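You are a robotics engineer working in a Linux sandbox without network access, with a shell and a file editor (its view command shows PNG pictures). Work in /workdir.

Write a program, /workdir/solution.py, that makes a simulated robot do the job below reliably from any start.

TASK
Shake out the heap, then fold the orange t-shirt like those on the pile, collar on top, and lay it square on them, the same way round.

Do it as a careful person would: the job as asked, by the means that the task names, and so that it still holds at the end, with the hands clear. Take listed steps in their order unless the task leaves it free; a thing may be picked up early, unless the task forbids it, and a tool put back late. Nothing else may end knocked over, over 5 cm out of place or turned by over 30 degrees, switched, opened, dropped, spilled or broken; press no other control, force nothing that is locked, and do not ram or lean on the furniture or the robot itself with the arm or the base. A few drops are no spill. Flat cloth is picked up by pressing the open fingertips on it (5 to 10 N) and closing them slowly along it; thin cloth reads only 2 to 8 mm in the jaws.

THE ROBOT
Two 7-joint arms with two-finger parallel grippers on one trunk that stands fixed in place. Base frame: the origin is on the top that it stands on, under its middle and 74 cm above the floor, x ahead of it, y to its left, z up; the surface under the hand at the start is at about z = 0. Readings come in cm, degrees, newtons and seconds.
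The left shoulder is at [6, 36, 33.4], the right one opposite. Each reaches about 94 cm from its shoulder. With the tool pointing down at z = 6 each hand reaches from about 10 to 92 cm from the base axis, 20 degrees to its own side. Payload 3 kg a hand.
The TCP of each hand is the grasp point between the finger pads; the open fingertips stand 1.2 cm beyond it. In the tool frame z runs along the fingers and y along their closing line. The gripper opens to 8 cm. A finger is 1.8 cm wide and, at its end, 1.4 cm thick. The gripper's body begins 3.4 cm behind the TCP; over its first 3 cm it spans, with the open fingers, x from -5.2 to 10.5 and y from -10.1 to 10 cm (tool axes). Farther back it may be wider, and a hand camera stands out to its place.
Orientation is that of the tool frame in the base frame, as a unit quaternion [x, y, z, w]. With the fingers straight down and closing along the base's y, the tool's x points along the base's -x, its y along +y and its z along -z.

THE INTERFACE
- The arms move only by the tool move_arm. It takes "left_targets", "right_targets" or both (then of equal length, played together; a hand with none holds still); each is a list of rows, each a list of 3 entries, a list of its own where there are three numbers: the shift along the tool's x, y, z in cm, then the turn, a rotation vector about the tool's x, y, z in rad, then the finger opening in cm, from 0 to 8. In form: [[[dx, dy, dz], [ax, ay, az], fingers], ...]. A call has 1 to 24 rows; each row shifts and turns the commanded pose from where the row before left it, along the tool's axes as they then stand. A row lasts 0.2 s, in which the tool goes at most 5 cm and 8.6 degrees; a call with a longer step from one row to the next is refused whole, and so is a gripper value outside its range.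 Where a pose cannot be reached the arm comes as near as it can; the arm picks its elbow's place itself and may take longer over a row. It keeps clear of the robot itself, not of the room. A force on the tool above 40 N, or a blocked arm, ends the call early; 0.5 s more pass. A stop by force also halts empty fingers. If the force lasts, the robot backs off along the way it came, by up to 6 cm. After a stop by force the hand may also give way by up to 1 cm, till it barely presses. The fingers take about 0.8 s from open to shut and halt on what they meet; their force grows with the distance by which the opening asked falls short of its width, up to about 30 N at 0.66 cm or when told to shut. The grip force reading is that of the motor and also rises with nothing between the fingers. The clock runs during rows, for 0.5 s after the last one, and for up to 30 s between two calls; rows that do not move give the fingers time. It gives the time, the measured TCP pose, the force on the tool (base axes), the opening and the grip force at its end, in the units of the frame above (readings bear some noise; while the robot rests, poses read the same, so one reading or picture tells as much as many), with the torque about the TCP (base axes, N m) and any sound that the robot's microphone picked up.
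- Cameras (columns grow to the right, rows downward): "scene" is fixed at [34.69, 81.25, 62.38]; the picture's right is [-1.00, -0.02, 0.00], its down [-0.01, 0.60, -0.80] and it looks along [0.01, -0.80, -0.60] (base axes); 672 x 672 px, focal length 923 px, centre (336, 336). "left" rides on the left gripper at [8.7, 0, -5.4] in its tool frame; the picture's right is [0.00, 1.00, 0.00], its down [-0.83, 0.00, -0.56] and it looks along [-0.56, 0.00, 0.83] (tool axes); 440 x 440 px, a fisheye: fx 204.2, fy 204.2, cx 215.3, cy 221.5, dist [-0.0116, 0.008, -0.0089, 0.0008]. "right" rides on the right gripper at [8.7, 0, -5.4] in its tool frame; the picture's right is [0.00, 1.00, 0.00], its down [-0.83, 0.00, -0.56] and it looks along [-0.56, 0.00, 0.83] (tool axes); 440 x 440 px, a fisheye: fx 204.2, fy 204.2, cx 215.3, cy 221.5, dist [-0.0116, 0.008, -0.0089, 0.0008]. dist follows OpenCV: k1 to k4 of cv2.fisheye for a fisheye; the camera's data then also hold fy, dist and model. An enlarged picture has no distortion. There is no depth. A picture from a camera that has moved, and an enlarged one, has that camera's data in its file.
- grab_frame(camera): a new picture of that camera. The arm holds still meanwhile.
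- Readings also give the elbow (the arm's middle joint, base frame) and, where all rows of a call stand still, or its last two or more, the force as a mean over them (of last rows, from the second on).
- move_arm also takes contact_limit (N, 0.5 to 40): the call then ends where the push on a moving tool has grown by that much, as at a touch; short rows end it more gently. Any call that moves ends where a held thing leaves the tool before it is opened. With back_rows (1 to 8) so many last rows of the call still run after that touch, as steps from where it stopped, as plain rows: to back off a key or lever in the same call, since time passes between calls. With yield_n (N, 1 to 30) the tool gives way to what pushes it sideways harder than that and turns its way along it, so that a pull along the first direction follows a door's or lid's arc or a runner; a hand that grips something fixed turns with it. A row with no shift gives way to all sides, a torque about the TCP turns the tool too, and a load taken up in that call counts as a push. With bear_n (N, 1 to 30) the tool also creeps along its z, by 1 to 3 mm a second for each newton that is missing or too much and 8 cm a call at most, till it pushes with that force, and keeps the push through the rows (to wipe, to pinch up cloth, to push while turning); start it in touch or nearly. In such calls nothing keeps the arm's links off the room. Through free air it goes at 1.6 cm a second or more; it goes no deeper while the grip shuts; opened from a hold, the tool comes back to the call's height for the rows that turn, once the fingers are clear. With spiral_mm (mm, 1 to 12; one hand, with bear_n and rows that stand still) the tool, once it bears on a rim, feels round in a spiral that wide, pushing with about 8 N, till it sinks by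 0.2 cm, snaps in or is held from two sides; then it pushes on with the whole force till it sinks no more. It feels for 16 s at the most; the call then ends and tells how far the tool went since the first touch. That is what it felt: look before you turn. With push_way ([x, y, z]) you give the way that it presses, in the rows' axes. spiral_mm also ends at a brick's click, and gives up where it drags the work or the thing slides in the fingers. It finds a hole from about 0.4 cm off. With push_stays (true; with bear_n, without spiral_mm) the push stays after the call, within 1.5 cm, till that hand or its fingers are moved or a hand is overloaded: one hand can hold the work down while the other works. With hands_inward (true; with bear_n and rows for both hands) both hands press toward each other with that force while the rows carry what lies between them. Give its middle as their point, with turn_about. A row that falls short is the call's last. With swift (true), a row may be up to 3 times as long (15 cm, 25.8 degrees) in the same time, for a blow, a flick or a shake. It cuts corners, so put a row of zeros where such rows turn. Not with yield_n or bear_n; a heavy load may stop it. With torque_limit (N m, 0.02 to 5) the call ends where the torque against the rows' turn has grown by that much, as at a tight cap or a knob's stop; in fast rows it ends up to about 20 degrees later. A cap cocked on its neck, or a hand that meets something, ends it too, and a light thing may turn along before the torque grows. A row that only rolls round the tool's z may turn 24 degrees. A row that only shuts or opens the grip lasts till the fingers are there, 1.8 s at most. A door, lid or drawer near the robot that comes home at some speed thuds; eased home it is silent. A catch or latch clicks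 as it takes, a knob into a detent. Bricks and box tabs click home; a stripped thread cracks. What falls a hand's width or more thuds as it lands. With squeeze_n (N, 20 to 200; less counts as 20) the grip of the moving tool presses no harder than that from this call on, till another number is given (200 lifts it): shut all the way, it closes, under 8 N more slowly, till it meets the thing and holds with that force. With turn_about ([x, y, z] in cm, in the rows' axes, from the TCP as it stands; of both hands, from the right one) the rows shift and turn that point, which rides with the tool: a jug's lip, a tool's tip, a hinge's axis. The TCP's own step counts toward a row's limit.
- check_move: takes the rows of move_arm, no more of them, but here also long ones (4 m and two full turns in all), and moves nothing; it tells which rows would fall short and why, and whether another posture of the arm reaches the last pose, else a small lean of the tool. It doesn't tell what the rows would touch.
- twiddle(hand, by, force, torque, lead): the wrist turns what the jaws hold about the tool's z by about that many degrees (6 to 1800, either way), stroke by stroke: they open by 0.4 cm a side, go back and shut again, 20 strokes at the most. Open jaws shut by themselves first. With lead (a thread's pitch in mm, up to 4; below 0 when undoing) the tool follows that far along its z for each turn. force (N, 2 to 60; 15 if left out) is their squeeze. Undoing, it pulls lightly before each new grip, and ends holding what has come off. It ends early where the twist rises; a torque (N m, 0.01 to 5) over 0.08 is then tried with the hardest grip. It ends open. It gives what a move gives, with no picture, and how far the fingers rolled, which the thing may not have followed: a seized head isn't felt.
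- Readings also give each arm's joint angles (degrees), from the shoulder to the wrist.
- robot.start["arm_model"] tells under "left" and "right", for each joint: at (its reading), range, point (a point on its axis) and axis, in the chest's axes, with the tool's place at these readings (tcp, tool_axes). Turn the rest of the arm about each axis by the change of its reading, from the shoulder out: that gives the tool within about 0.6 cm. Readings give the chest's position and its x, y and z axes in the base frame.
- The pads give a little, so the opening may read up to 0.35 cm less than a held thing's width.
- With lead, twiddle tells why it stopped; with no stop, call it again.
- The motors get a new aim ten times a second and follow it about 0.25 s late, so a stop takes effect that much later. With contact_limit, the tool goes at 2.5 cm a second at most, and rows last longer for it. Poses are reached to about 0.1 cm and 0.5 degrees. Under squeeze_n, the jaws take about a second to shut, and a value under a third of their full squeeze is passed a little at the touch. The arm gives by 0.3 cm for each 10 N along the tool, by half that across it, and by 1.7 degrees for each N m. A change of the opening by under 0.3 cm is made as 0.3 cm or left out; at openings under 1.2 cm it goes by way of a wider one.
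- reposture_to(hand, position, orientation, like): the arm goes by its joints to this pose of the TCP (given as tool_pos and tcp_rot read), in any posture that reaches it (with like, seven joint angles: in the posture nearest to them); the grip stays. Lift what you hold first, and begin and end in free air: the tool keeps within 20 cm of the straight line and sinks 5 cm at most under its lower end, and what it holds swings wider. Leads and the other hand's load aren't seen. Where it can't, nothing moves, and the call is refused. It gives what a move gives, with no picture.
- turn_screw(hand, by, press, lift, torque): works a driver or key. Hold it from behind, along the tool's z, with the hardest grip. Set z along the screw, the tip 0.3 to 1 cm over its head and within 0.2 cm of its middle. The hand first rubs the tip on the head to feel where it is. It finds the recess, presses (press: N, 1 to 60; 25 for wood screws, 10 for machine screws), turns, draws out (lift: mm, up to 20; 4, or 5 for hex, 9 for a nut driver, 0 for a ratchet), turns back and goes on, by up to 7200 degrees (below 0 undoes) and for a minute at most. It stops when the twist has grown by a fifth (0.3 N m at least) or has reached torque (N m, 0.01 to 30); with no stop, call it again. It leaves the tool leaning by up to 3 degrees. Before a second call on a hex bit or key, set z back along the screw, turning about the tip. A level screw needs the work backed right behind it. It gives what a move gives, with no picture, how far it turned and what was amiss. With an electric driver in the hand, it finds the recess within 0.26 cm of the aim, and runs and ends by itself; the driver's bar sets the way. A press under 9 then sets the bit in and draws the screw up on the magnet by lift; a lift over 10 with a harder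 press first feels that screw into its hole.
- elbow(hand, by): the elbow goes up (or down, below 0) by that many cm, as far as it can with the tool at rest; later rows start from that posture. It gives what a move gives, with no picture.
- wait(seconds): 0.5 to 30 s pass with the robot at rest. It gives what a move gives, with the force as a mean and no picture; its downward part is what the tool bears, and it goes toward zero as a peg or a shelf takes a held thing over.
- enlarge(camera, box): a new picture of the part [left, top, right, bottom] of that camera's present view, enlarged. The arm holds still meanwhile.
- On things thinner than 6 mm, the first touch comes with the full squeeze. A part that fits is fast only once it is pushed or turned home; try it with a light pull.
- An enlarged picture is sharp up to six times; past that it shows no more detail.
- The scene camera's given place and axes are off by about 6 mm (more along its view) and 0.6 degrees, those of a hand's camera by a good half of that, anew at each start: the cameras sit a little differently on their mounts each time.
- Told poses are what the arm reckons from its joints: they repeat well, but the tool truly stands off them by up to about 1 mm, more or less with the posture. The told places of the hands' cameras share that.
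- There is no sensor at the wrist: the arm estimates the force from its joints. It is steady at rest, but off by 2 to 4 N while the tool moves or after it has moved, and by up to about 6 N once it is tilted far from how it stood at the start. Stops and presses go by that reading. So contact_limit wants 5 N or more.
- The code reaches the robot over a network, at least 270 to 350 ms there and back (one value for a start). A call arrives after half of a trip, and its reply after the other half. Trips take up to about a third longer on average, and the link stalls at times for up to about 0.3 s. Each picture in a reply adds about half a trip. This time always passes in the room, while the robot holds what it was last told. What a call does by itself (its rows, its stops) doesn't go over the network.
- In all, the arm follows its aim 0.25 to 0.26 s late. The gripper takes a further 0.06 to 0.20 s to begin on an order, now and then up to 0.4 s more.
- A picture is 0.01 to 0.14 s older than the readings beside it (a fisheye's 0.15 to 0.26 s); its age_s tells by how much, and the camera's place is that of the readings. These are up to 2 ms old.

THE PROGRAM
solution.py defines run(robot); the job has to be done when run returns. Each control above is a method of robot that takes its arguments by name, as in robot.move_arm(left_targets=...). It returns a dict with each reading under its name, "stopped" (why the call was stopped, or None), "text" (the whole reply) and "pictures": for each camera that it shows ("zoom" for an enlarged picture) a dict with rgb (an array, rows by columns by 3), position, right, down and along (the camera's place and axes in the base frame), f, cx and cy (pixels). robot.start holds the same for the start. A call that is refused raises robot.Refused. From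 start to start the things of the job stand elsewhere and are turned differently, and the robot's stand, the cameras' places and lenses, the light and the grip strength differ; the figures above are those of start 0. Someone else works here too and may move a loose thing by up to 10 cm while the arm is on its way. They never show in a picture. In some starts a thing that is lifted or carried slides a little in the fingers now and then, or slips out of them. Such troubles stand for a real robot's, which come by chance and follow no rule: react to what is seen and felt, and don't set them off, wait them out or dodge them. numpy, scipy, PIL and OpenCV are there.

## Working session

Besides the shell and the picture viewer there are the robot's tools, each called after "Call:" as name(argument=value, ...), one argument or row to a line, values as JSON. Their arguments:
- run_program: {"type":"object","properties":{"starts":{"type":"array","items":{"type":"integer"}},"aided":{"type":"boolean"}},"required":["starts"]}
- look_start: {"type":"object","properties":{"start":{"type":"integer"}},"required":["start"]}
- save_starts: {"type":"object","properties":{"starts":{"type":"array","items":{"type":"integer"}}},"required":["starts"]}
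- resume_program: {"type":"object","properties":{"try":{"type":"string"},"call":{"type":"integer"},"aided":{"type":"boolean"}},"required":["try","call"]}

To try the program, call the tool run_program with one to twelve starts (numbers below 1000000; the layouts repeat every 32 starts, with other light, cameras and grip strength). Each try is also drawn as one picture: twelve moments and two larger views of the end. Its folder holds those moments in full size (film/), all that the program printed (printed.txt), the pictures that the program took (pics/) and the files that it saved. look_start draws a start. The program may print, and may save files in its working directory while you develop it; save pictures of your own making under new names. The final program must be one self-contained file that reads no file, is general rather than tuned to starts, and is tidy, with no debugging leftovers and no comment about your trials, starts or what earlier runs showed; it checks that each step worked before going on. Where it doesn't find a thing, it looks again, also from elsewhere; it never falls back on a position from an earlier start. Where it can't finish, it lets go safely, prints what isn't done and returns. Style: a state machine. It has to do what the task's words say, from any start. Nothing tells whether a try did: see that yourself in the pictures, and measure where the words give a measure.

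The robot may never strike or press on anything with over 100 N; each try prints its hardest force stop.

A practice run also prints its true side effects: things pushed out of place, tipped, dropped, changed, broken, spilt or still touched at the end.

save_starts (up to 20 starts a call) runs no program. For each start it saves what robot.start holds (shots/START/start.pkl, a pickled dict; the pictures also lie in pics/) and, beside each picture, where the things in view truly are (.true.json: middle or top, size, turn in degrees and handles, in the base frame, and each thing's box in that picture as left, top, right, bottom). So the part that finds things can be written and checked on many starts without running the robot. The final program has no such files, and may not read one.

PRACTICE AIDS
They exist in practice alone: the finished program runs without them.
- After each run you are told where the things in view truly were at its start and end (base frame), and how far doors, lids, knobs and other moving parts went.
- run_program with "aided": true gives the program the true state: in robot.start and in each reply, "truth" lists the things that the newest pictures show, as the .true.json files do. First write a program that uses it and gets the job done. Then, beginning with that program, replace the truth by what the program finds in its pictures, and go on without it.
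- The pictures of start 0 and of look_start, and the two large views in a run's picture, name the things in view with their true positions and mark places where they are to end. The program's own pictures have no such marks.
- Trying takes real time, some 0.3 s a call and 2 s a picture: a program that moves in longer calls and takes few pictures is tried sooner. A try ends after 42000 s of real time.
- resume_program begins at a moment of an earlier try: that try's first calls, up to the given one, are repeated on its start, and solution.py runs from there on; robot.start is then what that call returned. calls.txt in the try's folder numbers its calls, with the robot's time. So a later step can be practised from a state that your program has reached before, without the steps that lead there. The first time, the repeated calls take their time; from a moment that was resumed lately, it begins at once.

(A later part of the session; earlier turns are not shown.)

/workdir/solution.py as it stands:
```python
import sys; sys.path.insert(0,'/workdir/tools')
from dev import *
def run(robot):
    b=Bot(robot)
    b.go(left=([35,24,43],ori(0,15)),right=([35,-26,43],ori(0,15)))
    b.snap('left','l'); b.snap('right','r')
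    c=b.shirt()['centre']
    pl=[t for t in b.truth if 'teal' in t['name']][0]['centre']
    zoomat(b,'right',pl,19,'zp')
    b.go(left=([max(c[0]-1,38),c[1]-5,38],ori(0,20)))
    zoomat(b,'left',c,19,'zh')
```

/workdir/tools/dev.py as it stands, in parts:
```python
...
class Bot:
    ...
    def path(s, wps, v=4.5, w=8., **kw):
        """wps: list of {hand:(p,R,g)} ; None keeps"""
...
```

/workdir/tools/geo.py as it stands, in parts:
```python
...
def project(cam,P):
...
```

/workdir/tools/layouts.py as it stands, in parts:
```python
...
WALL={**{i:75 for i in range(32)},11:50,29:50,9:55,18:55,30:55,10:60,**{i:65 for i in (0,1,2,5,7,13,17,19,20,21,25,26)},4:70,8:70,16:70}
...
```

```bash
cd /workdir
mkdir -p src; cat > tools/data.py <<'EOF'
import pickle,glob,re
def survey():
    out={}
    for f in glob.glob('/workdir/runs/008_*/pics.pkl')+glob.glob('/workdir/runs/01[12]_*/pics.pkl'):
        out[int(re.search(r'start(\d+)',f).group(1))]=pickle.load(open(f,'rb'))
    return dict(sorted(out.items()))
def start(s): return pickle.load(open(f'/workdir/shots/{s}/start.pkl','rb'))
def thing(p,key):
    for t in p.get('truth') or []:
        if key in t['name']: return t
EOF
python3 - <<'EOF'
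import sys;sys.path.insert(0,'/workdir/tools')
from data import *;from geo import *
np.set_printoptions(precision=2,suppress=True,linewidth=200)
def col(p,P):
    u,v=project(p,np.array(P,float));u=int(u);v=int(v);return np.median(p['rgb'][v-2:v+3,u-2:u+3].reshape(-1,3),0)
from layouts import WALL
for s,P in survey().items():
    l,r=P[0],P[1]
    tb=np.median([col(r,[x,y,0]) for x in (20,30,40) for y in (-10,0,10)],0)
    t=thing(r,'teal');o=thing(l,'orange')
    tl=np.median([col(l,[x,y,0]) for x in (20,30,40) for y in (-10,0,10)],0)
    f=lambda c,tb:(c/tb)/(c/tb)[2]
    print(s,tb,tl,'teal',f(col(r,t['centre']),tb)[:2] if t else None,'orange',f(col(l,o['centre']),tl)[:2],'wall',f(col(r,[WALL[s]+3,-26,0]),tb)[:2],'tab2',f(col(r,[20,-56,0]),tb)[:2])
EOF
```

```text
0 [ 84.  97. 104.] [ 86. 103. 112.] teal [0.99 1.16] orange [3.46 1.69] wall [1.58 1.25] tab2 [1.01 1.02]
1 [ 92. 106. 117.] [ 87.  98. 105.] teal [0.96 1.15] orange [3.4  1.64] wall [1.55 1.24] tab2 [0.98 1.  ]
2 [110. 126. 143.] [ 93. 113. 134.] teal [0.95 1.15] orange [3.31 1.64] wall [1.51 1.22] tab2 [0.99 1.01]
3 [101. 123. 142.] [122. 145. 163.] teal [0.97 1.15] orange [3.1  1.63] wall [1.51 1.22] tab2 [1.02 1.02]
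4 [116. 122. 125.] [81. 92. 98.] teal [0.95 1.14] orange [3.6  1.77] wall [1.48 1.21] tab2 [0.95 0.99]
5 [101. 115. 124.] [ 95. 109. 118.] teal [0.97 1.16] orange [3.42 1.68] wall [1.52 1.23] tab2 [1.   1.01]
6 [ 98. 116. 135.] [109. 135. 158.] teal [0.94 1.13] orange [3.2  1.61] wall [1.49 1.22] tab2 [0.97 0.99]
7 [107. 131. 149.] [ 91. 110. 128.] teal [0.99 1.16] orange [3.42 1.67] wall [1.53 1.22] tab2 [0.99 1.  ]
8 [ 99. 115. 129.] [ 90. 108. 122.] teal [0.94 1.13] orange [3.5  1.65] wall [1.49 1.21] tab2 [0.94 0.98]
9 [70. 86. 97.] [63. 82. 96.] teal [0.95 1.16] orange [3.66 1.73] wall [1.6  1.26] tab2 [0.98 1.01]
10 [ 92. 112. 130.] [100. 124. 139.] teal [0.99 1.16] orange [3.15 1.59] wall [1.52 1.25] tab2 [1.01 1.01]
11 [ 94. 109. 121.] [ 95. 109. 120.] teal [0.96 1.15] orange [3.29 1.68] wall [1.51 1.25] tab2 [0.99 1.  ]
12 [ 91. 111. 123.] [101. 122. 135.] teal None orange [3.27 1.65] wall [1.51 1.23] tab2 [1. 1.]
13 [ 96. 114. 127.] [ 78.  99. 114.] teal [0.99 1.17] orange [3.57 1.73] wall [1.55 1.24] tab2 [1.03 1.03]
14 [78. 91. 98.] [69. 83. 91.] teal [0.97 1.16] orange [3.54 1.7 ] wall [1.56 1.21] tab2 [0.98 0.99]
15 [ 98. 113. 123.] [100. 117. 130.] teal [0.94 1.14] orange [3.22 1.68] wall [1.51 1.21] tab2 [0.98 0.98]
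16 [ 89.  97. 109.] [ 88. 107. 125.] teal [0.95 1.15] orange [3.03 1.54] wall [1.49 1.22] tab2 [0.96 1.  ]
17 [ 97. 120. 139.] [116. 135. 153.] teal [0.98 1.14] orange [3.26 1.62] wall [1.52 1.23] tab2 [1.02 0.99]
18 [ 86. 102. 116.] [ 91. 105. 116.] teal [0.95 1.16] orange [3.28 1.67] wall [1.51 1.23] tab2 [1.11 0.98]
19 [ 86. 102. 113.] [ 80. 100. 115.] teal [0.97 1.16] orange [3.51 1.66] wall [1.51 1.22] tab2 [1.01 1.02]
20 [ 89. 102. 112.] [ 90. 110. 131.] teal [0.98 1.16] orange [3.38 1.67] wall [1.54 1.24] tab2 [1.01 1.02]
21 [ 97. 112. 124.] [ 80.  91. 101.] teal [0.97 1.16] orange [3.53 1.72] wall [1.52 1.22] tab2 [0.98 1.  ]
22 [107. 120. 135.] [ 94. 121. 148.] teal None orange [3.53 1.72] wall [1.51 1.22] tab2 [0.97 0.98]
23 [ 91. 106. 117.] [ 96. 111. 117.] teal [0.94 1.17] orange [3.45 1.7 ] wall [1.52 1.23] tab2 [0.98 0.98]
24 [109. 127. 151.] [121. 138. 153.] teal [0.95 1.13] orange [3.22 1.64] wall [1.5  1.21] tab2 [0.96 0.98]
25 [ 83. 103. 118.] [ 77. 102. 120.] teal [1.   1.18] orange [3.55 1.65] wall [1.59 1.25] tab2 [1.03 1.01]
26 [ 87. 103. 117.] [105. 133. 156.] teal [0.96 1.15] orange [3.26 1.64] wall [1.52 1.23] tab2 [0.99 1.02]
27 [ 98. 112. 126.] [104. 116. 129.] teal None orange [3.38 1.73] wall [1.52 1.23] tab2 [0.98 1.02]
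28 [132. 156. 176.] [119. 138. 153.] teal [0.97 1.13] orange [3.27 1.65] wall [1.48 1.21] tab2 [0.99 0.99]
29 [ 88. 103. 112.] [ 78.  92. 101.] teal [0.97 1.16] orange [3.49 1.73] wall [1.53 1.24] tab2 [1.01 1.01]
30 [ 99. 115. 133.] [ 86. 105. 126.] teal [0.97 1.14] orange [3.34 1.61] wall [1.51 1.23] tab2 [1.05 1.01]
31 [74. 86. 96.] [ 94. 113. 129.] teal [0.97 1.16] orange [3.47 1.72] wall [1.56 1.23] tab2 [0.99 1.  ]
```

```bash
cd /workdir; cat runs/007_start0/solution.py; cat runs/009_start0/solution.py; python3 tools/show.py 007_start6,007_start29,007_start16 0 3
```

```text
import sys; sys.path.insert(0,'/workdir/tools')
from dev import *
def run(robot):
    b=Bot(robot); T=b.shirt()
    c=np.array(T['centre']); wall=c[0]+21; X=min(38,wall-20)
    A=np.array(T['own_corners'][2][:2]); d=c[:2]-A; d/=np.linalg.norm(d); q=A+1.5*d
    yaw=np.degrees(np.arctan2(d[1],d[0]))-90
    R=ori(yaw+90)
    b.qpinch({'right':(q,R)},pre=[{'left':([28,45,45],),'right':([*q,14],R,4)}])
    b.path([{'right':([q[0]-3,q[1]-3,25],)},{'right':([X,22,55],ori(90))},{'right':([X,20,44],)},{'right':([X,-18,10],)}],v=4.8); b.info('dragged')
    b.look('left',[X-4,16,48],[X,12,0],'top drag',yaw=0); T=b.shirt(); print(T['own_corners'])
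    B=np.array(T['own_corners'][3][:2]); q=B+[0,-1.5]
    b.qpinch({'left':(q,ori(-90))},z=2.8,pre=[{'left':([*q,12],ori(-90),4)}])
    b.path([{'left':([X,25,48],),'right':([X,-14,48],)},{'left':([X,26,50],),'right':([X,-15,50],)}],v=4.8); b.info('up'); b.snap('scene','up');print(b.shirt()['own_corners'])
    b.path([{'left':([X+dx,26,50+dz],),'right':([X+dx,-15,50+dz],),'n':1} for dx,dz in ((0,8),(0,-3),(0,-3),(0,8),(0,-3),(0,-3),(0,0))],swift=True); b.info('shaken'); b.snap('scene','shaken');print(b.shirt()['own_corners'])
    x1=min(wall-8,58)
    b.path([{'left':([x1-38,26,42],),'right':([x1-38,-15,42],)},{'left':([x1-37,26,34],),'right':([x1-37,-15,34],)},{'left':([x1,26,3],),'right':([x1,-15,3],)},{'left':(None,None,4),'right':(None,None,4),'n':3},{'left':([x1-4,26,15],),'right':([x1-4,-15,15],)}],v=4.8); b.info('laid')
    b.look('left',[x1-22,8,50],[x1-18,8,0],'top laid',yaw=0,right=([30,-35,35],ori())); print(b.shirt())
import sys; sys.path.insert(0,'/workdir/tools')
from dev import *
def zoom(b,h,box,tag):
    r=b.r.enlarge(camera=h,box=box); p=r['pictures']['zoom']; p['tag']=tag; b.truth=p['truth']=r.get('truth'); b.pics.append(p); pickle.dump(b.pics,open('pics.pkl','wb'))
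def run(robot):
    b=Bot(robot)
    zoom(b,'left',[115,100,315,300],'z')
    H0=np.array([24.6,20.7])+[1.5,-2.0]; H1=np.array([25.1,-10.7])+[1.5,2.0]
    RL=ori(0,25); RR=ori(0,25)
    b.qpinch({'left':(H0,RL),'right':(H1,RR)},pre=[{'left':([*H0,10],RL,4),'right':([*H1,10],RR,4)}])
    W=lambda x,z,p,**k:{'left':([x,18.7,z],ori(0,p)),'right':([x,-8.7,z],ori(0,p)),**k}
    b.path([W(32,20,10),W(34,44,10),W(17,42,30)],v=4.9); b.info('up'); b.snap('left','up'); print(b.shirt()['own_corners'],b.shirt()['neck'])
    b.path([W(19,34,30),W(34,18,15),W(50,7,0),W(57,2.5,0),{'left':(None,None,4),'right':(None,None,4),'n':3},W(57,12,0)],v=4.9); b.info('laid')
    b.go(left=([36,5,42],ori(0,20),8),right=([36,-28,30],ori(0,10))); b.snap('left','top laid'); print(b.shirt())
    zoom(b,'left',[105,80,325,300],'z')
['/workdir/runs/007_start6/pics.pkl', '/workdir/runs/007_start29/pics.pkl', '/workdir/runs/007_start16/pics.pkl']
```

View /workdir/viz/a.png

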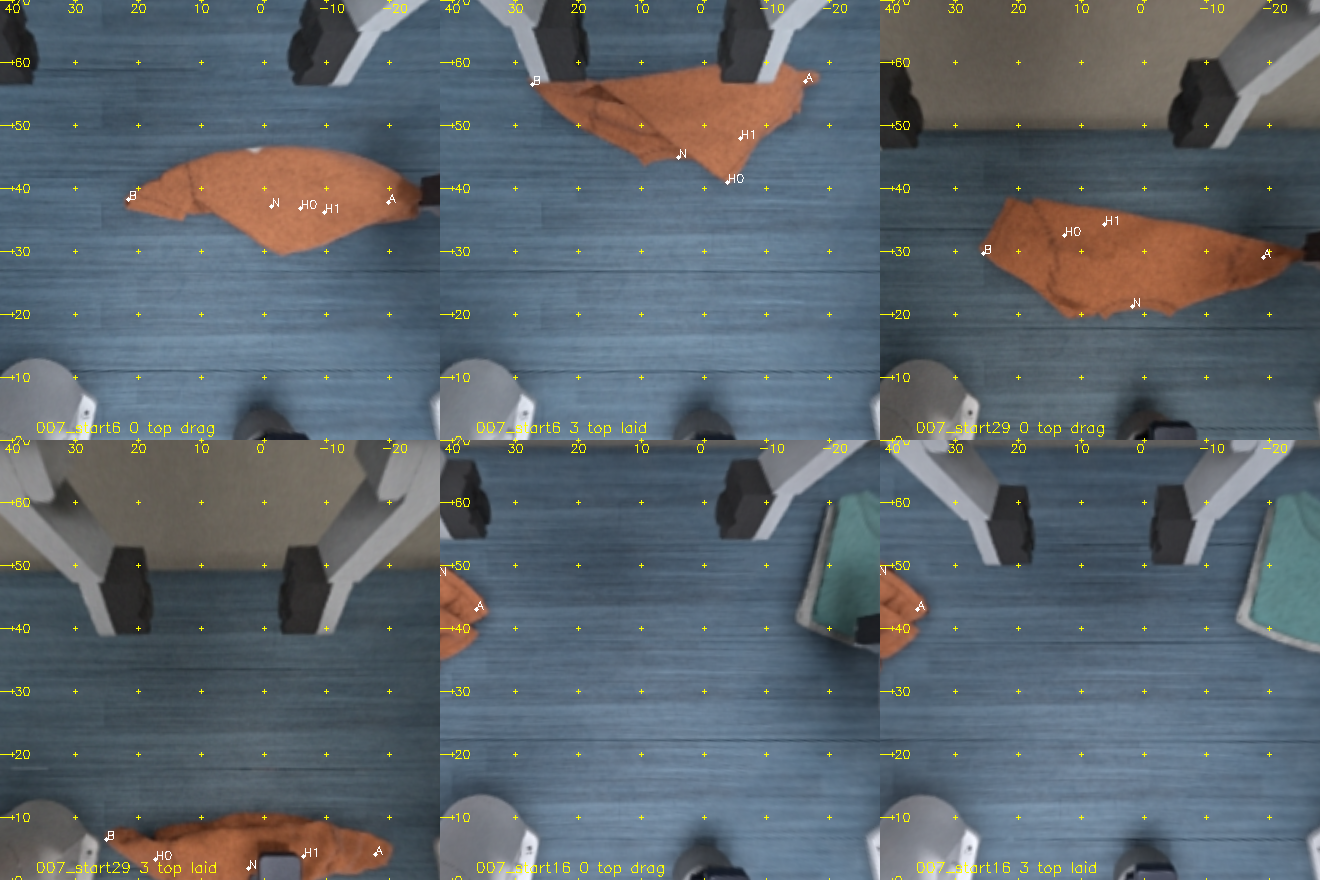

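```bash
cd /workdir; cat > src/a_base.py <<'EOF'
"""Shake out the orange t-shirt, fold it, and lay it on the pile of folded shirts.

Lengths are in cm, angles in degrees, places in the robot's base frame.
"""
from dataclasses import dataclass, field, replace

import cv2
import numpy as np
from scipy import ndimage, optimize
from scipy.spatial.transform import Rotation

HANDS = ("left", "right")
SIDE = {"left": 1, "right": -1}
OTHER = {"left": "right", "right": "left"}

# The shirt lying flat: distances from its middle line, and down from the collar's points.
SHIRT_LENGTH = 43.0
SHIRT_HALF_WIDTH = 15.6
SLEEVE_SPAN = 47.0

PILE_HEIGHT = 4.2
POT_HEIGHT = 10.0
RAILING_HEIGHT = 33.0


class Trouble(Exception):
    """A step did not work out; the shirt has to be looked at again."""


def vec(*values):
    return np.array(values, float)


def unit(v):
    return np.asarray(v, float) / max(np.linalg.norm(v), 1e-9)


def heading(angle):
    return vec(np.cos(np.radians(angle)), np.sin(np.radians(angle)))


def bearing(v):
    return float(np.degrees(np.arctan2(v[1], v[0])))


def left_of(v):
    return vec(-v[1], v[0])


def wrapped(angle, period=360.0):
    return (angle + period / 2) % period - period / 2


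def at(xy, z):
    return vec(xy[0], xy[1], z)

EOF
cat > src/b_vision.py <<'EOF'

# ---------------------------------------------------------------- seeing

def project(camera, points):
    """Pixel columns and rows of base-frame points; far outside where they can't be seen."""
    rays = np.asarray(points, float) - camera["position"]
    x, y, z = (rays @ np.asarray(camera[axis]) for axis in ("right", "down", "along"))
    if camera.get("model") == "fisheye":
        radius = np.hypot(x, y) + 1e-9
        angle = np.arctan2(radius, z)
        bent = angle * np.polyval([*camera["dist"][::-1], 1.0], angle ** 2) / radius
        u, v, unseen = camera["f"] * bent * x, camera["fy"] * bent * y, angle > 1.05
    else:
        depth = np.maximum(z, 1e-6)
        u, v, unseen = camera["f"] * x / depth, camera["f"] * y / depth, z <= 0
    return np.where(unseen, -1e3, u + camera["cx"]), np.where(unseen, -1e3, v + camera["cy"])


class PlanView:
    """A picture redrawn as seen from straight above, true for things at one height.

    Rows run along x, columns along y. Colours are judged against the bare table's.
    """
    SCALE = 6.0

    def __init__(self, picture, height, box, table_colour=None):
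        x0, x1, y0, y1 = box
        self.origin = vec(x0, y0)
        self.xs = np.arange(x0, x1, 1 / self.SCALE)
        self.ys = np.arange(y0, y1, 1 / self.SCALE)
        x, y = np.meshgrid(self.xs, self.ys, indexing="ij")
        u, v = project(picture, np.stack([x, y, np.full_like(x, height)], -1))
        rows, columns = picture["rgb"].shape[:2]
        self.seen = (u >= 0) & (v >= 0) & (u <= columns - 1) & (v <= rows - 1)
        self.rgb = cv2.remap(np.ascontiguousarray(picture["rgb"]), u.astype("f4"), v.astype("f4"),
                             cv2.INTER_LINEAR, borderMode=cv2.BORDER_REPLICATE)
        smooth = cv2.GaussianBlur(self.rgb.astype("f4"), (0, 0), 1.0) + 2
        self.table_colour = np.median(smooth[self.seen], 0) if table_colour is None else table_colour
        self.red, self.green, self.blue = np.moveaxis(np.log(smooth / self.table_colour), -1, 0)

    def orange(self):
        return self.seen & (self.red - self.green > 0.42)

    def yellow(self):
        return self.seen & (self.green - self.blue > 0.55) & (self.red - self.green < 0.42)

    def teal(self):
        return self.seen & (self.green - (self.red + self.blue) / 2 > 0.085) & (self.red < self.green - 0.06)

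    def table(self):
        return self.seen & (self.red - self.blue < 0.17) & (self.green > -0.75)

    def places(self, mask):
        return self.origin + np.argwhere(mask) / self.SCALE

    def pixels(self, places):
        return (np.asarray(places) - self.origin) * self.SCALE

    def blobs(self, mask, least_area):
        """The connected patches of a mask, largest first, without holes or specks."""
        disc = cv2.getStructuringElement(cv2.MORPH_ELLIPSE, (3, 3))
        mask = cv2.morphologyEx(mask.astype("u1"), cv2.MORPH_OPEN, disc)
        mask = cv2.morphologyEx(mask, cv2.MORPH_CLOSE, disc, iterations=2)
        contours, _ = cv2.findContours(mask, cv2.RETR_EXTERNAL, cv2.CHAIN_APPROX_NONE)
        shapes = [Shape(self, contour) for contour in contours
                  if cv2.contourArea(contour) > least_area * self.SCALE ** 2]
        return sorted(shapes, key=lambda shape: -shape.area)


class Shape:
    """A patch in a plan view, with its outline running anticlockwise in even steps."""
    STEP = 0.25

    def __init__(self, view, contour):
        self.view = view
        self.mask = cv2.drawContours(np.zeros(view.seen.shape, "u1"), [contour], 0, 1, -1) > 0
        self.points = view.places(self.mask)
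        self.area = len(self.points) / view.SCALE ** 2
        self.centre = self.points.mean(0)
        line = view.origin + contour[:, 0, ::-1] / view.SCALE
        if cv2.contourArea(line.astype("f4"), oriented=True) < 0:
            line = line[::-1]
        line = ndimage.gaussian_filter1d(line, 1.5, axis=0, mode="wrap")
        line = np.vstack([line, line[:1]])
        run = np.r_[0, np.cumsum(np.linalg.norm(np.diff(line, axis=0), axis=1))]
        even = np.arange(0, run[-1], self.STEP)
        self.outline = np.stack([np.interp(even, run, line[:, k]) for k in (0, 1)], 1)
        inside, outside = ndimage.distance_transform_edt(self.mask), ndimage.distance_transform_edt(~self.mask)
        self.depths = (inside - outside - np.where(self.mask, 0.5, -0.5)) / view.SCALE

    def depth(self, places):
        """How far inside the outline the places lie (below 0: outside)."""
        pixels = self.view.pixels(places)
        return ndimage.map_coordinates(self.depths, np.atleast_2d(pixels).T, order=1, mode="nearest")

    def along(self, distance):
        """For each outline point, the point that far on along the outline."""
        return np.roll(self.outline, -round(distance / self.STEP), axis=0)

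    def turning(self, reach):
        """How sharply the outline bends at each point, judged over that reach; convex is above 0."""
        before, after = self.outline - self.along(-reach), self.along(reach) - self.outline
        cross = before[:, 0] * after[:, 1] - before[:, 1] * after[:, 0]
        return np.degrees(np.arctan2(cross, (before * after).sum(1)))

    def corners(self, reach=3.0, least_turn=45.0):
        """Indices of the outline's convex corners."""
        turning = self.turning(reach)
        peak = ndimage.maximum_filter1d(turning, 2 * round(reach / self.STEP) + 1, mode="wrap")
        return np.flatnonzero((turning >= peak) & (turning > least_turn))

    def inward(self, index, reach=3.0):
        """The direction that halves the corner at this outline point."""
        corner = self.outline[index]
        return unit(unit(self.along(reach)[index] - corner) + unit(self.along(-reach)[index] - corner))


@dataclass
class Box:
    """A folded shirt's footprint; forward points to its collar."""
    centre: np.ndarray
    forward: np.ndarray
    length: float
    width: float

    def place(self, ahead, aside):
        return self.centre + ahead * self.forward + aside * left_of(self.forward)

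    def local(self, places):
        return (np.asarray(places)[..., :2] - self.centre) @ np.stack([self.forward, left_of(self.forward)], 1)

    def corners(self):
        return np.array([self.place(a * self.length / 2, b * self.width / 2) for a in (1, -1) for b in (1, -1)])


def box_around(shape, forward):
    """The box round a folded shirt, squared up with its two long sides."""
    forward = unit(forward)
    for _ in range(3):
        axes = np.stack([forward, left_of(forward)], 1)
        ahead, aside = ((shape.outline - shape.centre) @ axes).T
        middle = np.abs(ahead - (ahead.max() + ahead.min()) / 2) < 0.33 * np.ptp(ahead)
        sides = [np.polyfit(ahead[middle & half], aside[middle & half], 1) for half in (aside > 0, aside < 0)]
        (slope_left, left), (slope_right, right) = sides
        forward = unit(forward + (slope_left + slope_right) / 2 * left_of(forward))
    core = np.abs(aside - (left + right) / 2) < 0.4 * (left - right)
    front, back = ahead.max(), np.median(ahead[core & (ahead < 0)])
    centre = shape.centre + axes @ [(front + back) / 2, (left + right) / 2]
    return Box(centre, axes[:, 0], front - back, left - right)


def find_pile(view):
    """The top shirt of the pile. Its collar is at the end where the shoulders cut the corners off."""
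    shapes = view.blobs(view.teal(), 250)
    if not shapes:
        return None
    shape = shapes[0]
    _, (a, b), angle = cv2.minAreaRect(shape.outline.astype("f4"))
    axis = heading(angle if a > b else angle + 90)
    ahead = shape.points @ axis
    if np.sum(ahead > ahead.max() - 1.5) > np.sum(ahead < ahead.min() + 1.5):
        axis = -axis
    box = box_around(shape, axis)
    return box if shape.area > 0.85 * box.length * box.width else None


def table_end(shares, places, start):
    """Where the share of bare table falls away for good, going on from start."""
    bare = np.flatnonzero((ndimage.uniform_filter1d(shares, 3) > 0.3) & (np.abs(places) >= start))
    breaks = np.flatnonzero(np.diff(bare) > 30 * PlanView.SCALE)
    return float(places[bare[breaks[0] if len(breaks) else -1]]) if len(bare) else None

EOF
cat > tools/load.py <<'EOF'
import glob,types,sys
sys.path.insert(0,'/workdir/tools')
def source(): return ''.join(open(f).read() for f in sorted(glob.glob('/workdir/src/[a-z]_*.py')))
S=types.ModuleType('sol');sys.modules['sol']=S;exec(compile(source(),'sol','exec'),S.__dict__)
EOF
cat > tools/t_survey.py <<'EOF'
from load import S;from data import *;from layouts import WALL
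import numpy as np
np.set_printoptions(precision=1,suppress=True,linewidth=200)
for s,P in survey().items():
    st=start(s)['pictures']
    tc={h:S.PlanView(st[h],0,(22,48,-10,50)).table_colour for h in S.HANDS}
    c=st['right']['position']
    v=S.PlanView(st['right'],0,(30,110,c[1]-25,c[1]+10),tc['right'])
    wall=S.table_end(v.table().mean(1),v.xs,35)
    v=S.PlanView(P[0],0,(18,45,30,100),tc['left']);le=S.table_end(v.table().mean(0),v.ys,30)
    v=S.PlanView(P[1],0,(12,45,-100,-30),tc['right']);re=S.table_end(v.table().mean(0)[::-1],v.ys[::-1],30)
    v=S.PlanView(P[1],0,(30,110,-20,10),tc['right']);w2=S.table_end(v.table().mean(1),v.xs,35)
    out=[]
    t=thing(P[1],'teal')
    for p in P[1:3]:
        v=S.PlanView(p,4.0,(10,wall,re,0),tc['right']);b=S.find_pile(v)
        if b is None: out.append('NONE');continue
        out+=[b.centre-(t['centre'][:2] if t else 0),round(S.bearing(b.forward)-(t['yaw']+90 if t else 0),1),round(b.length,1),round(b.width,1),'|']
    v=S.PlanView(P[1],8,(10,wall,re,0),tc['right']);pots=v.blobs(v.orange(),20)
    print(s,WALL[s],'%.1f %.1f %.1f %.1f'%(wall,w2,le,re),*out,[(p.centre,round(p.area)) for p in pots][0])
EOF
cd tools; python3 t_survey.py | sed 's/array//'
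```

```text
0 65 64.8 65.2 55.7 -86.0 [-0.5 -0.3] 1.2 21.6 17.4 | [-0.4 -0.1] 1.1 21.6 17.3 | (([ 42.2, -64.1]), 136)
1 65 64.5 64.5 94.2 -79.3 [-0.5 -0.3] 1.5 21.5 17.3 | [-0.5 -0.3] 1.4 21.4 17.2 | (([ 42.4, -64.2]), 141)
2 65 65.5 65.8 55.3 -78.8 [ 0.3 -0.2] 0.8 21.4 17.3 | [ 0.4 -0.2] 0.8 21.4 17.4 | (([ 43., -64.]), 137)
3 75 74.7 74.5 54.7 -79.2 [-0.7 -0.6] 1.8 21.3 17.2 | [-0.7 -0.6] 2.1 21.2 17.2 | (([ 52.4, -64.5]), 147)
4 70 69.2 69.5 99.8 -73.8 [-1.  -0.2] 1.4 21.8 17.6 | [-0.9 -0.2] 1.2 21.9 17.5 | (([ 47. , -59.2]), 133)
5 65 64.8 64.5 99.8 -78.0 [-0.3 -0. ] 1.3 21.2 17.2 | [-0.2 -0. ] 1.6 21.4 17.2 | (([ 42.5, -63.4]), 131)
6 75 74.8 75.5 55.3 -79.5 [-0.2 -0.6] 2.0 21.7 17.5 | [-0.2 -0.5] 1.9 21.9 17.6 | (([ 52.8, -64.8]), 156)
7 65 64.7 64.2 64.3 -68.3 [-0.6 -0.2] 2.2 21.1 17.1 | [-0.5 -0.2] 2.5 21.3 17.1 | (([ 42.6, -54.3]), 124)
8 70 70.0 70.5 59.7 -73.2 [-0.1  0.1] 1.3 21.8 17.5 | [-0.1  0.1] 1.3 21.8 17.5 | (([ 47.4, -58.8]), 133)
9 55 54.7 54.5 54.0 -78.5 [-0.1 -0.3] 2.0 21.5 17.1 | [-0.  -0.3] 1.8 21.3 17.0 | (([ 32.9, -64.1]), 139)
10 60 60.0 59.8 99.8 -73.2 [ 0.2 -0.3] 0.9 21.2 17.0 | [ 0.2 -0.3] 0.9 21.1 17.1 | (([ 37.9, -58.9]), 123)
11 50 50.0 72.7 55.2 -79.2 [ 0.  -0.5] 1.2 20.7 16.6 | [ 0.1 -0.5] 1.5 20.7 16.6 | (([ 28.3, -64.3]), 134)
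12 75 74.7 74.8 90.7 -78.0 [ 46.5 -46.6] 8.7 21.2 17.1 | [ 46.7 -46.6] 8.2 21.4 17.0 | (([ 52.2, -63.5]), 142)
13 65 64.3 64.3 54.5 -78.3 [-0.8 -0.2] 1.5 21.1 17.1 | [-0.7 -0.1] 1.6 21.2 17.1 | (([ 42.1, -63.5]), 131)
14 75 74.3 73.8 99.8 -67.5 [-0.7  0.1] 2.1 21.0 17.2 | [-0.6  0.3] 1.7 21.2 17.2 | (([ 51.6, -53.6]), 129)
15 75 74.7 74.7 54.0 -78.8 [-0.3 -0.4] 1.5 21.5 17.4 | [-0.3 -0.2] 1.6 21.5 17.4 | (([ 52.2, -64.1]), 151)
16 70 69.7 69.5 69.3 -63.7 [-0.7 -0.4] 1.0 21.2 17.5 | [-0.6 -0.3] 0.7 21.5 17.4 | (([ 47.5, -49.8]), 127)
17 65 64.8 64.8 55.0 -78.0 [-0.5  0.2] 1.5 21.3 17.2 | [-0.4  0.4] 1.1 21.3 17.1 | (([ 42.3, -63.3]), 128)
18 55 54.3 54.3 65.0 -67.7 [-0.5 -0. ] 1.1 21.3 17.2 | [-0.5  0.1] 0.9 21.4 17.2 | (([ 32.4, -54. ]), 118)
19 65 65.0 65.2 55.2 -78.3 [-0.2 -0.2] 1.3 21.4 17.4 | [-0.   0.1] 1.5 21.5 17.3 | (([ 42.7, -63.5]), 133)
20 65 65.2 65.0 54.5 -79.0 [ 0.1 -0.4] 2.2 21.5 17.4 | [ 0.2 -0.2] 2.0 21.6 17.4 | (([ 43. , -64.1]), 139)
21 65 64.2 63.8 99.8 -73.3 [-0.6 -0.4] 1.2 21.4 17.3 | [-0.5 -0.2] 0.9 21.4 17.2 | (([ 41.9, -59.1]), 129)
22 75 75.3 75.3 53.7 -78.3 [ 54.9 -39.3] 8.7 21.5 17.3 | (([ 52.7, -63.6]), 145)
23 75 74.0 73.5 54.7 -77.5 [-1.   0.1] 1.4 20.9 16.9 | [-0.8  0.3] 1.1 21.1 17.0 | (([ 51.6, -63. ]), 143)
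24 75 74.7 74.3 55.5 -77.7 [-0.6  0.3] 1.3 21.2 17.0 | [-0.5  0.5] 1.4 21.3 17.1 | (([ 52. , -63.2]), 143)
25 65 64.7 65.0 54.8 -78.8 [-0.5 -0. ] 1.4 21.7 17.5 | [-0.5  0.1] 1.3 21.8 17.5 | (([ 42.3, -64. ]), 140)
26 65 64.5 64.3 55.0 -78.8 [-1.   0.1] 1.1 21.4 17.3 | [-0.9  0.3] 1.2 21.5 17.3 | (([ 41.9, -63.6]), 135)
27 75 74.8 74.7 89.3 -77.5 [ 37.9 -46.6] 3.9 20.9 16.9 | (([ 52.3, -63.3]), 142)
28 75 75.3 75.0 55.0 -79.0 [-0.3 -0.3] 1.7 21.3 17.2 | [-0.2 -0.2] 1.8 21.6 17.3 | (([ 52.6, -64.1]), 142)
29 50 49.7 49.5 92.3 -78.0 [-0.5  0. ] 1.3 21.0 16.8 | [-0.4  0.2] 1.2 21.1 17.0 | (([ 27.8, -63.6]), 133)
30 55 54.8 54.8 64.8 -68.3 [-0.2  0.1] 2.0 21.6 17.5 | [-0.   0.2] 1.9 21.7 17.5 | (([ 32.9, -54.4]), 121)
31 75 74.5 74.8 54.3 -78.0 [-0.4 -0.2] 0.8 21.4 17.2 | [-0.3 -0. ] 1.1 21.6 17.3 | (([ 52.1, -63.7]), 148)
```

```bash
cd /workdir; python3 - <<'EOF'
import re
s=open('src/b_vision.py').read()
a=s.index('def table_end');
s=s[:a]+'''def table_end(view, axis, way):
    """Where the table top ends, going through the view along a base axis (way: 1 or -1)."""
    covered = view.table() | view.orange() | view.teal()
    shares = covered.sum(1 - axis) / np.maximum(view.seen.sum(1 - axis), 1)
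    places = (view.xs, view.ys)[axis][::way]
    beyond = ndimage.maximum_filter1d(shares[::way], 11, origin=-5) < 0.4
    return float(places[np.argmax(beyond)]) if beyond.any() and not beyond[0] else None

'''
open('src/b_vision.py','w').write(s)
EOF
cat > tools/t_survey.py <<'EOF'
from load import S;from data import *;from layouts import WALL
import numpy as np,cv2
np.set_printoptions(precision=1,suppress=True,linewidth=200)
ims=[];hs=[];o=[]
for s,P in survey().items():
    st=start(s)['pictures']
    tc={h:S.PlanView(st[h],0,(22,48,-10,50)).table_colour for h in S.HANDS}
    c=st['right']['position']
    wall=S.table_end(S.PlanView(st['right'],0,(c[0]-5,110,c[1]-15,c[1]+15),tc['right']),0,1)
    le=S.table_end(S.PlanView(P[0],0,(16,45,20,100),tc['left']),1,1)
    re=S.table_end(S.PlanView(P[1],0,(16,45,-100,-20),tc['right']),1,-1)
    w2=S.table_end(S.PlanView(P[1],0,(30,110,-20,10),tc['right']),0,1)
    o.append('%d: %d %.1f %.1f %.1f %.1f'%(s,WALL[s],wall,w2,le,re))
    if len(P)==4 and s in(0,14,17,29):
        v=S.PlanView(P[2],4.0,(10,wall,re,0),tc['right']);b=S.find_pile(v);v=S.PlanView(P[2],4.0,(b.centre[0]-18,b.centre[0]+18,b.centre[1]-18,b.centre[1]+18),tc['right'])
        im=cv2.resize(v.rgb,None,fx=2,fy=2,interpolation=cv2.INTER_CUBIC)
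        for q in v.blobs(v.teal(),100)[0].outline[::4]: cv2.circle(im,tuple((v.pixels(q)[::-1]*2+.5).round().astype(int).tolist()),1,(255,0,0),-1)
        ims.append(im[:430,:430])
    if len(P)==4 and s in(0,6,14,16,17,18,23,29):
        c=thing(P[3],'orange');v=S.PlanView(P[3],0.6,(c['centre'][0]-18,c['centre'][0]+18,c['centre'][1]-18,c['centre'][1]+18),tc['left'])
        sh=v.blobs(v.orange(),100)[0];im=cv2.resize(v.rgb,None,fx=2,fy=2,interpolation=cv2.INTER_CUBIC);px=lambda q:tuple((v.pixels(q[:2])[::-1]*2+.5).round().astype(int).tolist())
        for i in sh.corners(2.0,40): cv2.circle(im,px(sh.outline[i]),2,(255,255,0),-1);cv2.putText(im,'%d/%d'%(sh.turning(2)[i],sh.turning(4)[i]),px(sh.outline[i]),0,0.45,(255,255,0),1)
        for n,q in zip(('H0','H1','A','B','N'),c['own_corners']+[c['neck']]): cv2.putText(im,n,px(np.array(q)),0,0.45,(255,255,255),1);cv2.circle(im,px(np.array(q)),2,(255,255,255),-1)
        hs.append(im[:430,:430])
print(' | '.join(o))
cv2.imwrite('../viz/a.png',np.vstack([np.hstack(ims),np.hstack(hs[:4]),np.hstack(hs[4:])])[...,::-1])
EOF
cd tools; python3 t_survey.py
```

```text
Traceback (most recent call last):
  File "/workdir/tools/t_survey.py", line 13, in <module>
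    o.append('%d: %d %.1f %.1f %.1f %.1f'%(s,WALL[s],wall,w2,le,re))
             ~~~~~~~~~~~~~~~~~~~~~~~~~~~~^~~~~~~~~~~~~~~~~~~~~~~~~~
TypeError: must be real number, not NoneType
```

View /workdir/viz/a.png

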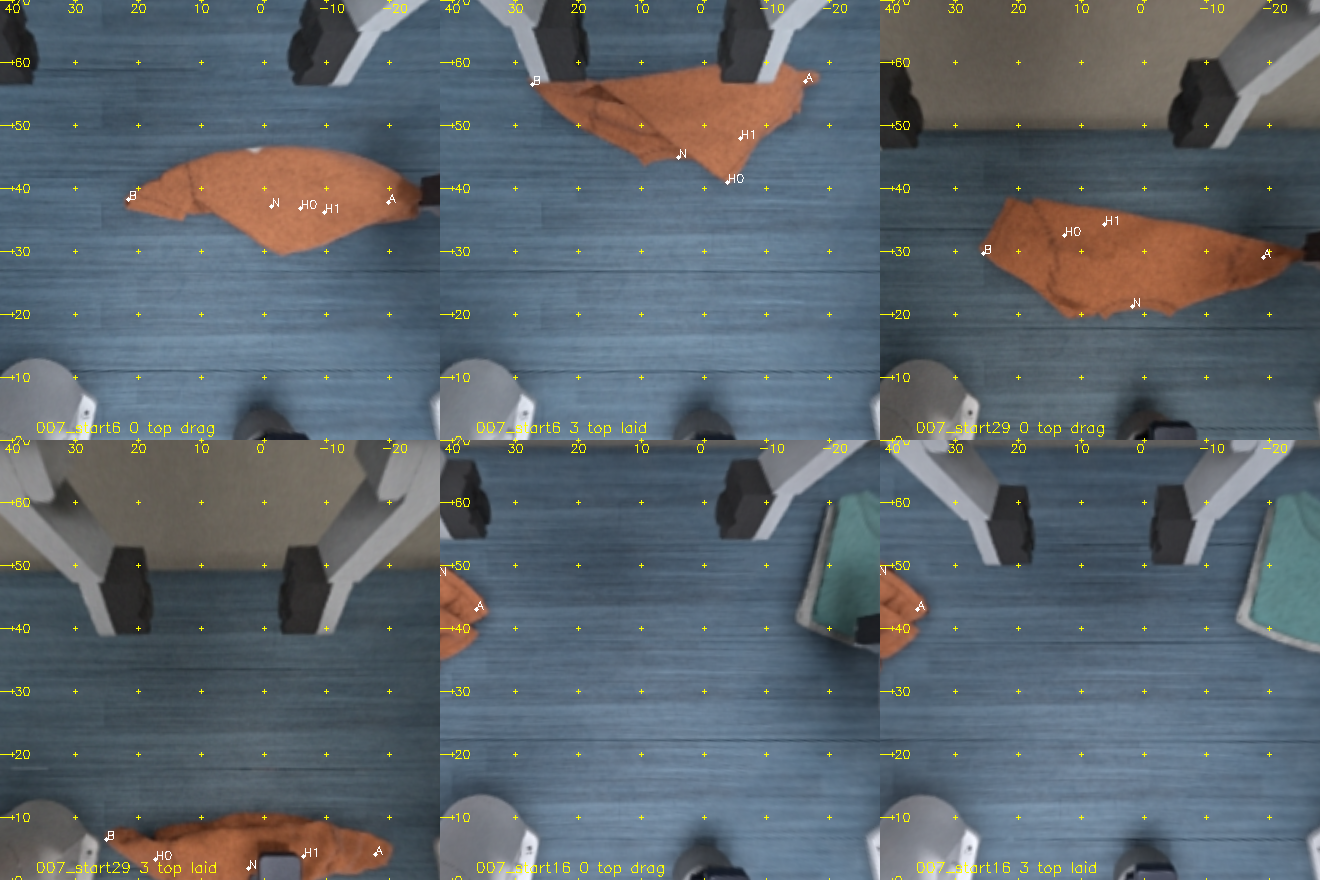

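```bash
cd /workdir/tools; python3 - <<'EOF'
from load import S;from data import *
import numpy as np
np.set_printoptions(precision=2,suppress=True,linewidth=250)
D=survey()
for s in (0,1,4,10,21):
    P=D[s];st=start(s)['pictures'];tc=S.PlanView(st['left'],0,(22,48,-10,50)).table_colour
    v=S.PlanView(P[0],0,(16,45,44,76),tc)
    print(s,np.median(v.red-v.blue,0)[::9]);print('  ',np.median(v.green,0)[::9])
EOF
```

```text
0 [-0.08 -0.07 -0.06 -0.06 -0.06 -0.06 -0.05 -0.04  0.18  0.18  0.19  0.18  0.19  0.19  0.19  0.19  0.19  0.19  0.19  0.19  0.19  0.19]
   [-0.06 -0.05 -0.05 -0.06 -0.04 -0.03 -0.03 -0.03  0.49  0.49  0.48  0.48  0.49  0.5   0.5   0.5   0.51  0.51  0.51  0.51  0.51  0.51]
1 [-0.1  -0.09 -0.08 -0.08 -0.09 -0.08 -0.08 -0.07  0.06  0.06  0.06  0.06  0.06  0.06  0.06  0.07  0.06  0.06  0.06  0.06  0.06  0.06]
   [-0.19 -0.18 -0.18 -0.17 -0.14 -0.12 -0.11 -0.11  0.23  0.22  0.23  0.23  0.23  0.24  0.24  0.24  0.25  0.24  0.24  0.24  0.24  0.25]
4 [-0.05 -0.05 -0.05 -0.05 -0.04 -0.03 -0.03 -0.03 -0.03 -0.03 -0.01  0.12  0.13  0.13  0.13  0.13  0.13  0.13  0.13  0.13  0.13  0.13]
   [-0.08 -0.06 -0.05 -0.05 -0.02 -0.    0.01  0.02  0.04  0.04  0.05  0.37  0.37  0.36  0.37  0.38  0.38  0.39  0.39  0.39  0.38  0.38]
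10 [ 1.03  1.02  0.93 -0.1  -0.11 -0.1  -0.1  -0.1  -0.1  -0.09 -0.09  0.06  0.13  0.13  0.13  0.13  0.13  0.13  0.13  0.13  0.14  0.13]
   [-0.05 -0.06 -0.05 -0.06 -0.05 -0.03 -0.04 -0.03 -0.02 -0.   -0.    0.27  0.47  0.47  0.47  0.48  0.48  0.48  0.49  0.49  0.49  0.49]
21 [ 1.09  1.09  1.06  1.04  0.19 -0.06 -0.07 -0.07 -0.07 -0.06  0.05  0.15  0.15  0.16  0.16  0.16  0.16  0.16  0.16  0.16  0.16  0.16]
   [-0.03  0.02  0.02  0.03  0.05  0.07  0.09  0.11  0.12  0.13  0.29  0.55  0.55  0.55  0.55  0.56  0.56  0.56  0.57  0.57  0.57  0.56]
```

```bash
cd /workdir; python3 - <<'EOF'
s=open('src/b_vision.py').read()
a=s.index('def table_end');
s=s[:a]+'''def table_end(view, axis, way):
    """Where the blue top gives way to wall or floor, going along a base axis (way: 1 or -1)."""
    things = ndimage.binary_dilation(view.orange() | view.teal() | (view.green < -0.9), iterations=4)
    pallor = np.ma.array(2 * (view.red - view.blue) + view.green, mask=things | ~view.seen)
    profile = np.ma.median(pallor, axis=1 - axis).filled(np.nan)[::way]
    places = (view.xs, view.ys)[axis][::way]
    step = np.nan_to_num(profile[10:] - profile[:-10])
    if step.max() < 0.35:
        return None
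    first = np.argmax(step > 0.35)
    near = profile[first:first + 22]
    return float(places[first + np.argmax(near > (near[0] + np.nanmedian(near[-6:])) / 2)])

'''
s=s.replace('''    def table(self):
        return self.seen & (self.red - self.blue < 0.17) & (self.green > -0.75)

''','')
open('src/b_vision.py','w').write(s)
EOF
cd tools; python3 t_survey.py
```

```text
0: 65 64.7 64.7 55.2 -78.5 | 1: 65 64.5 64.3 55.3 -28.5 | 2: 65 65.5 65.7 55.2 -78.3 | 3: 75 74.8 74.8 54.7 -79.2 | 4: 70 69.2 69.5 59.7 -73.3 | 5: 65 64.9 64.5 54.2 -77.7 | 6: 75 74.9 75.7 55.3 -79.5 | 7: 65 64.8 64.3 64.3 -68.5 | 8: 70 70.1 70.5 59.3 -72.8 | 9: 55 54.9 54.7 53.8 -78.5 | 10: 60 60.1 59.8 60.5 -73.0 | 11: 50 50.0 49.8 54.8 -78.7 | 12: 75 74.7 74.8 54.3 -77.8 | 13: 65 64.3 64.2 54.3 -78.0 | 14: 75 74.4 74.2 64.7 -67.5 | 15: 75 74.9 74.8 54.0 -78.8 | 16: 70 69.8 69.8 69.2 -63.7 | 17: 65 64.8 64.7 54.8 -77.5 | 18: 55 54.7 54.5 65.0 -67.7 | 19: 65 65.1 65.2 55.0 -78.0 | 20: 65 65.2 65.2 54.5 -78.8 | 21: 65 64.2 64.0 59.2 -73.2 | 22: 75 75.2 75.3 53.5 -78.0 | 23: 75 74.2 73.7 54.3 -77.5 | 24: 75 74.7 74.5 55.3 -77.5 | 25: 65 64.7 64.8 54.8 -78.5 | 26: 65 64.4 64.2 54.8 -78.2 | 27: 75 75.1 75.0 54.5 -37.2 | 28: 75 75.3 75.2 54.8 -78.7 | 29: 50 49.7 49.5 54.5 -77.8 | 30: 55 55.0 55.2 64.3 -68.3 | 31: 75 74.7 75.2 54.2 -78.0
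```

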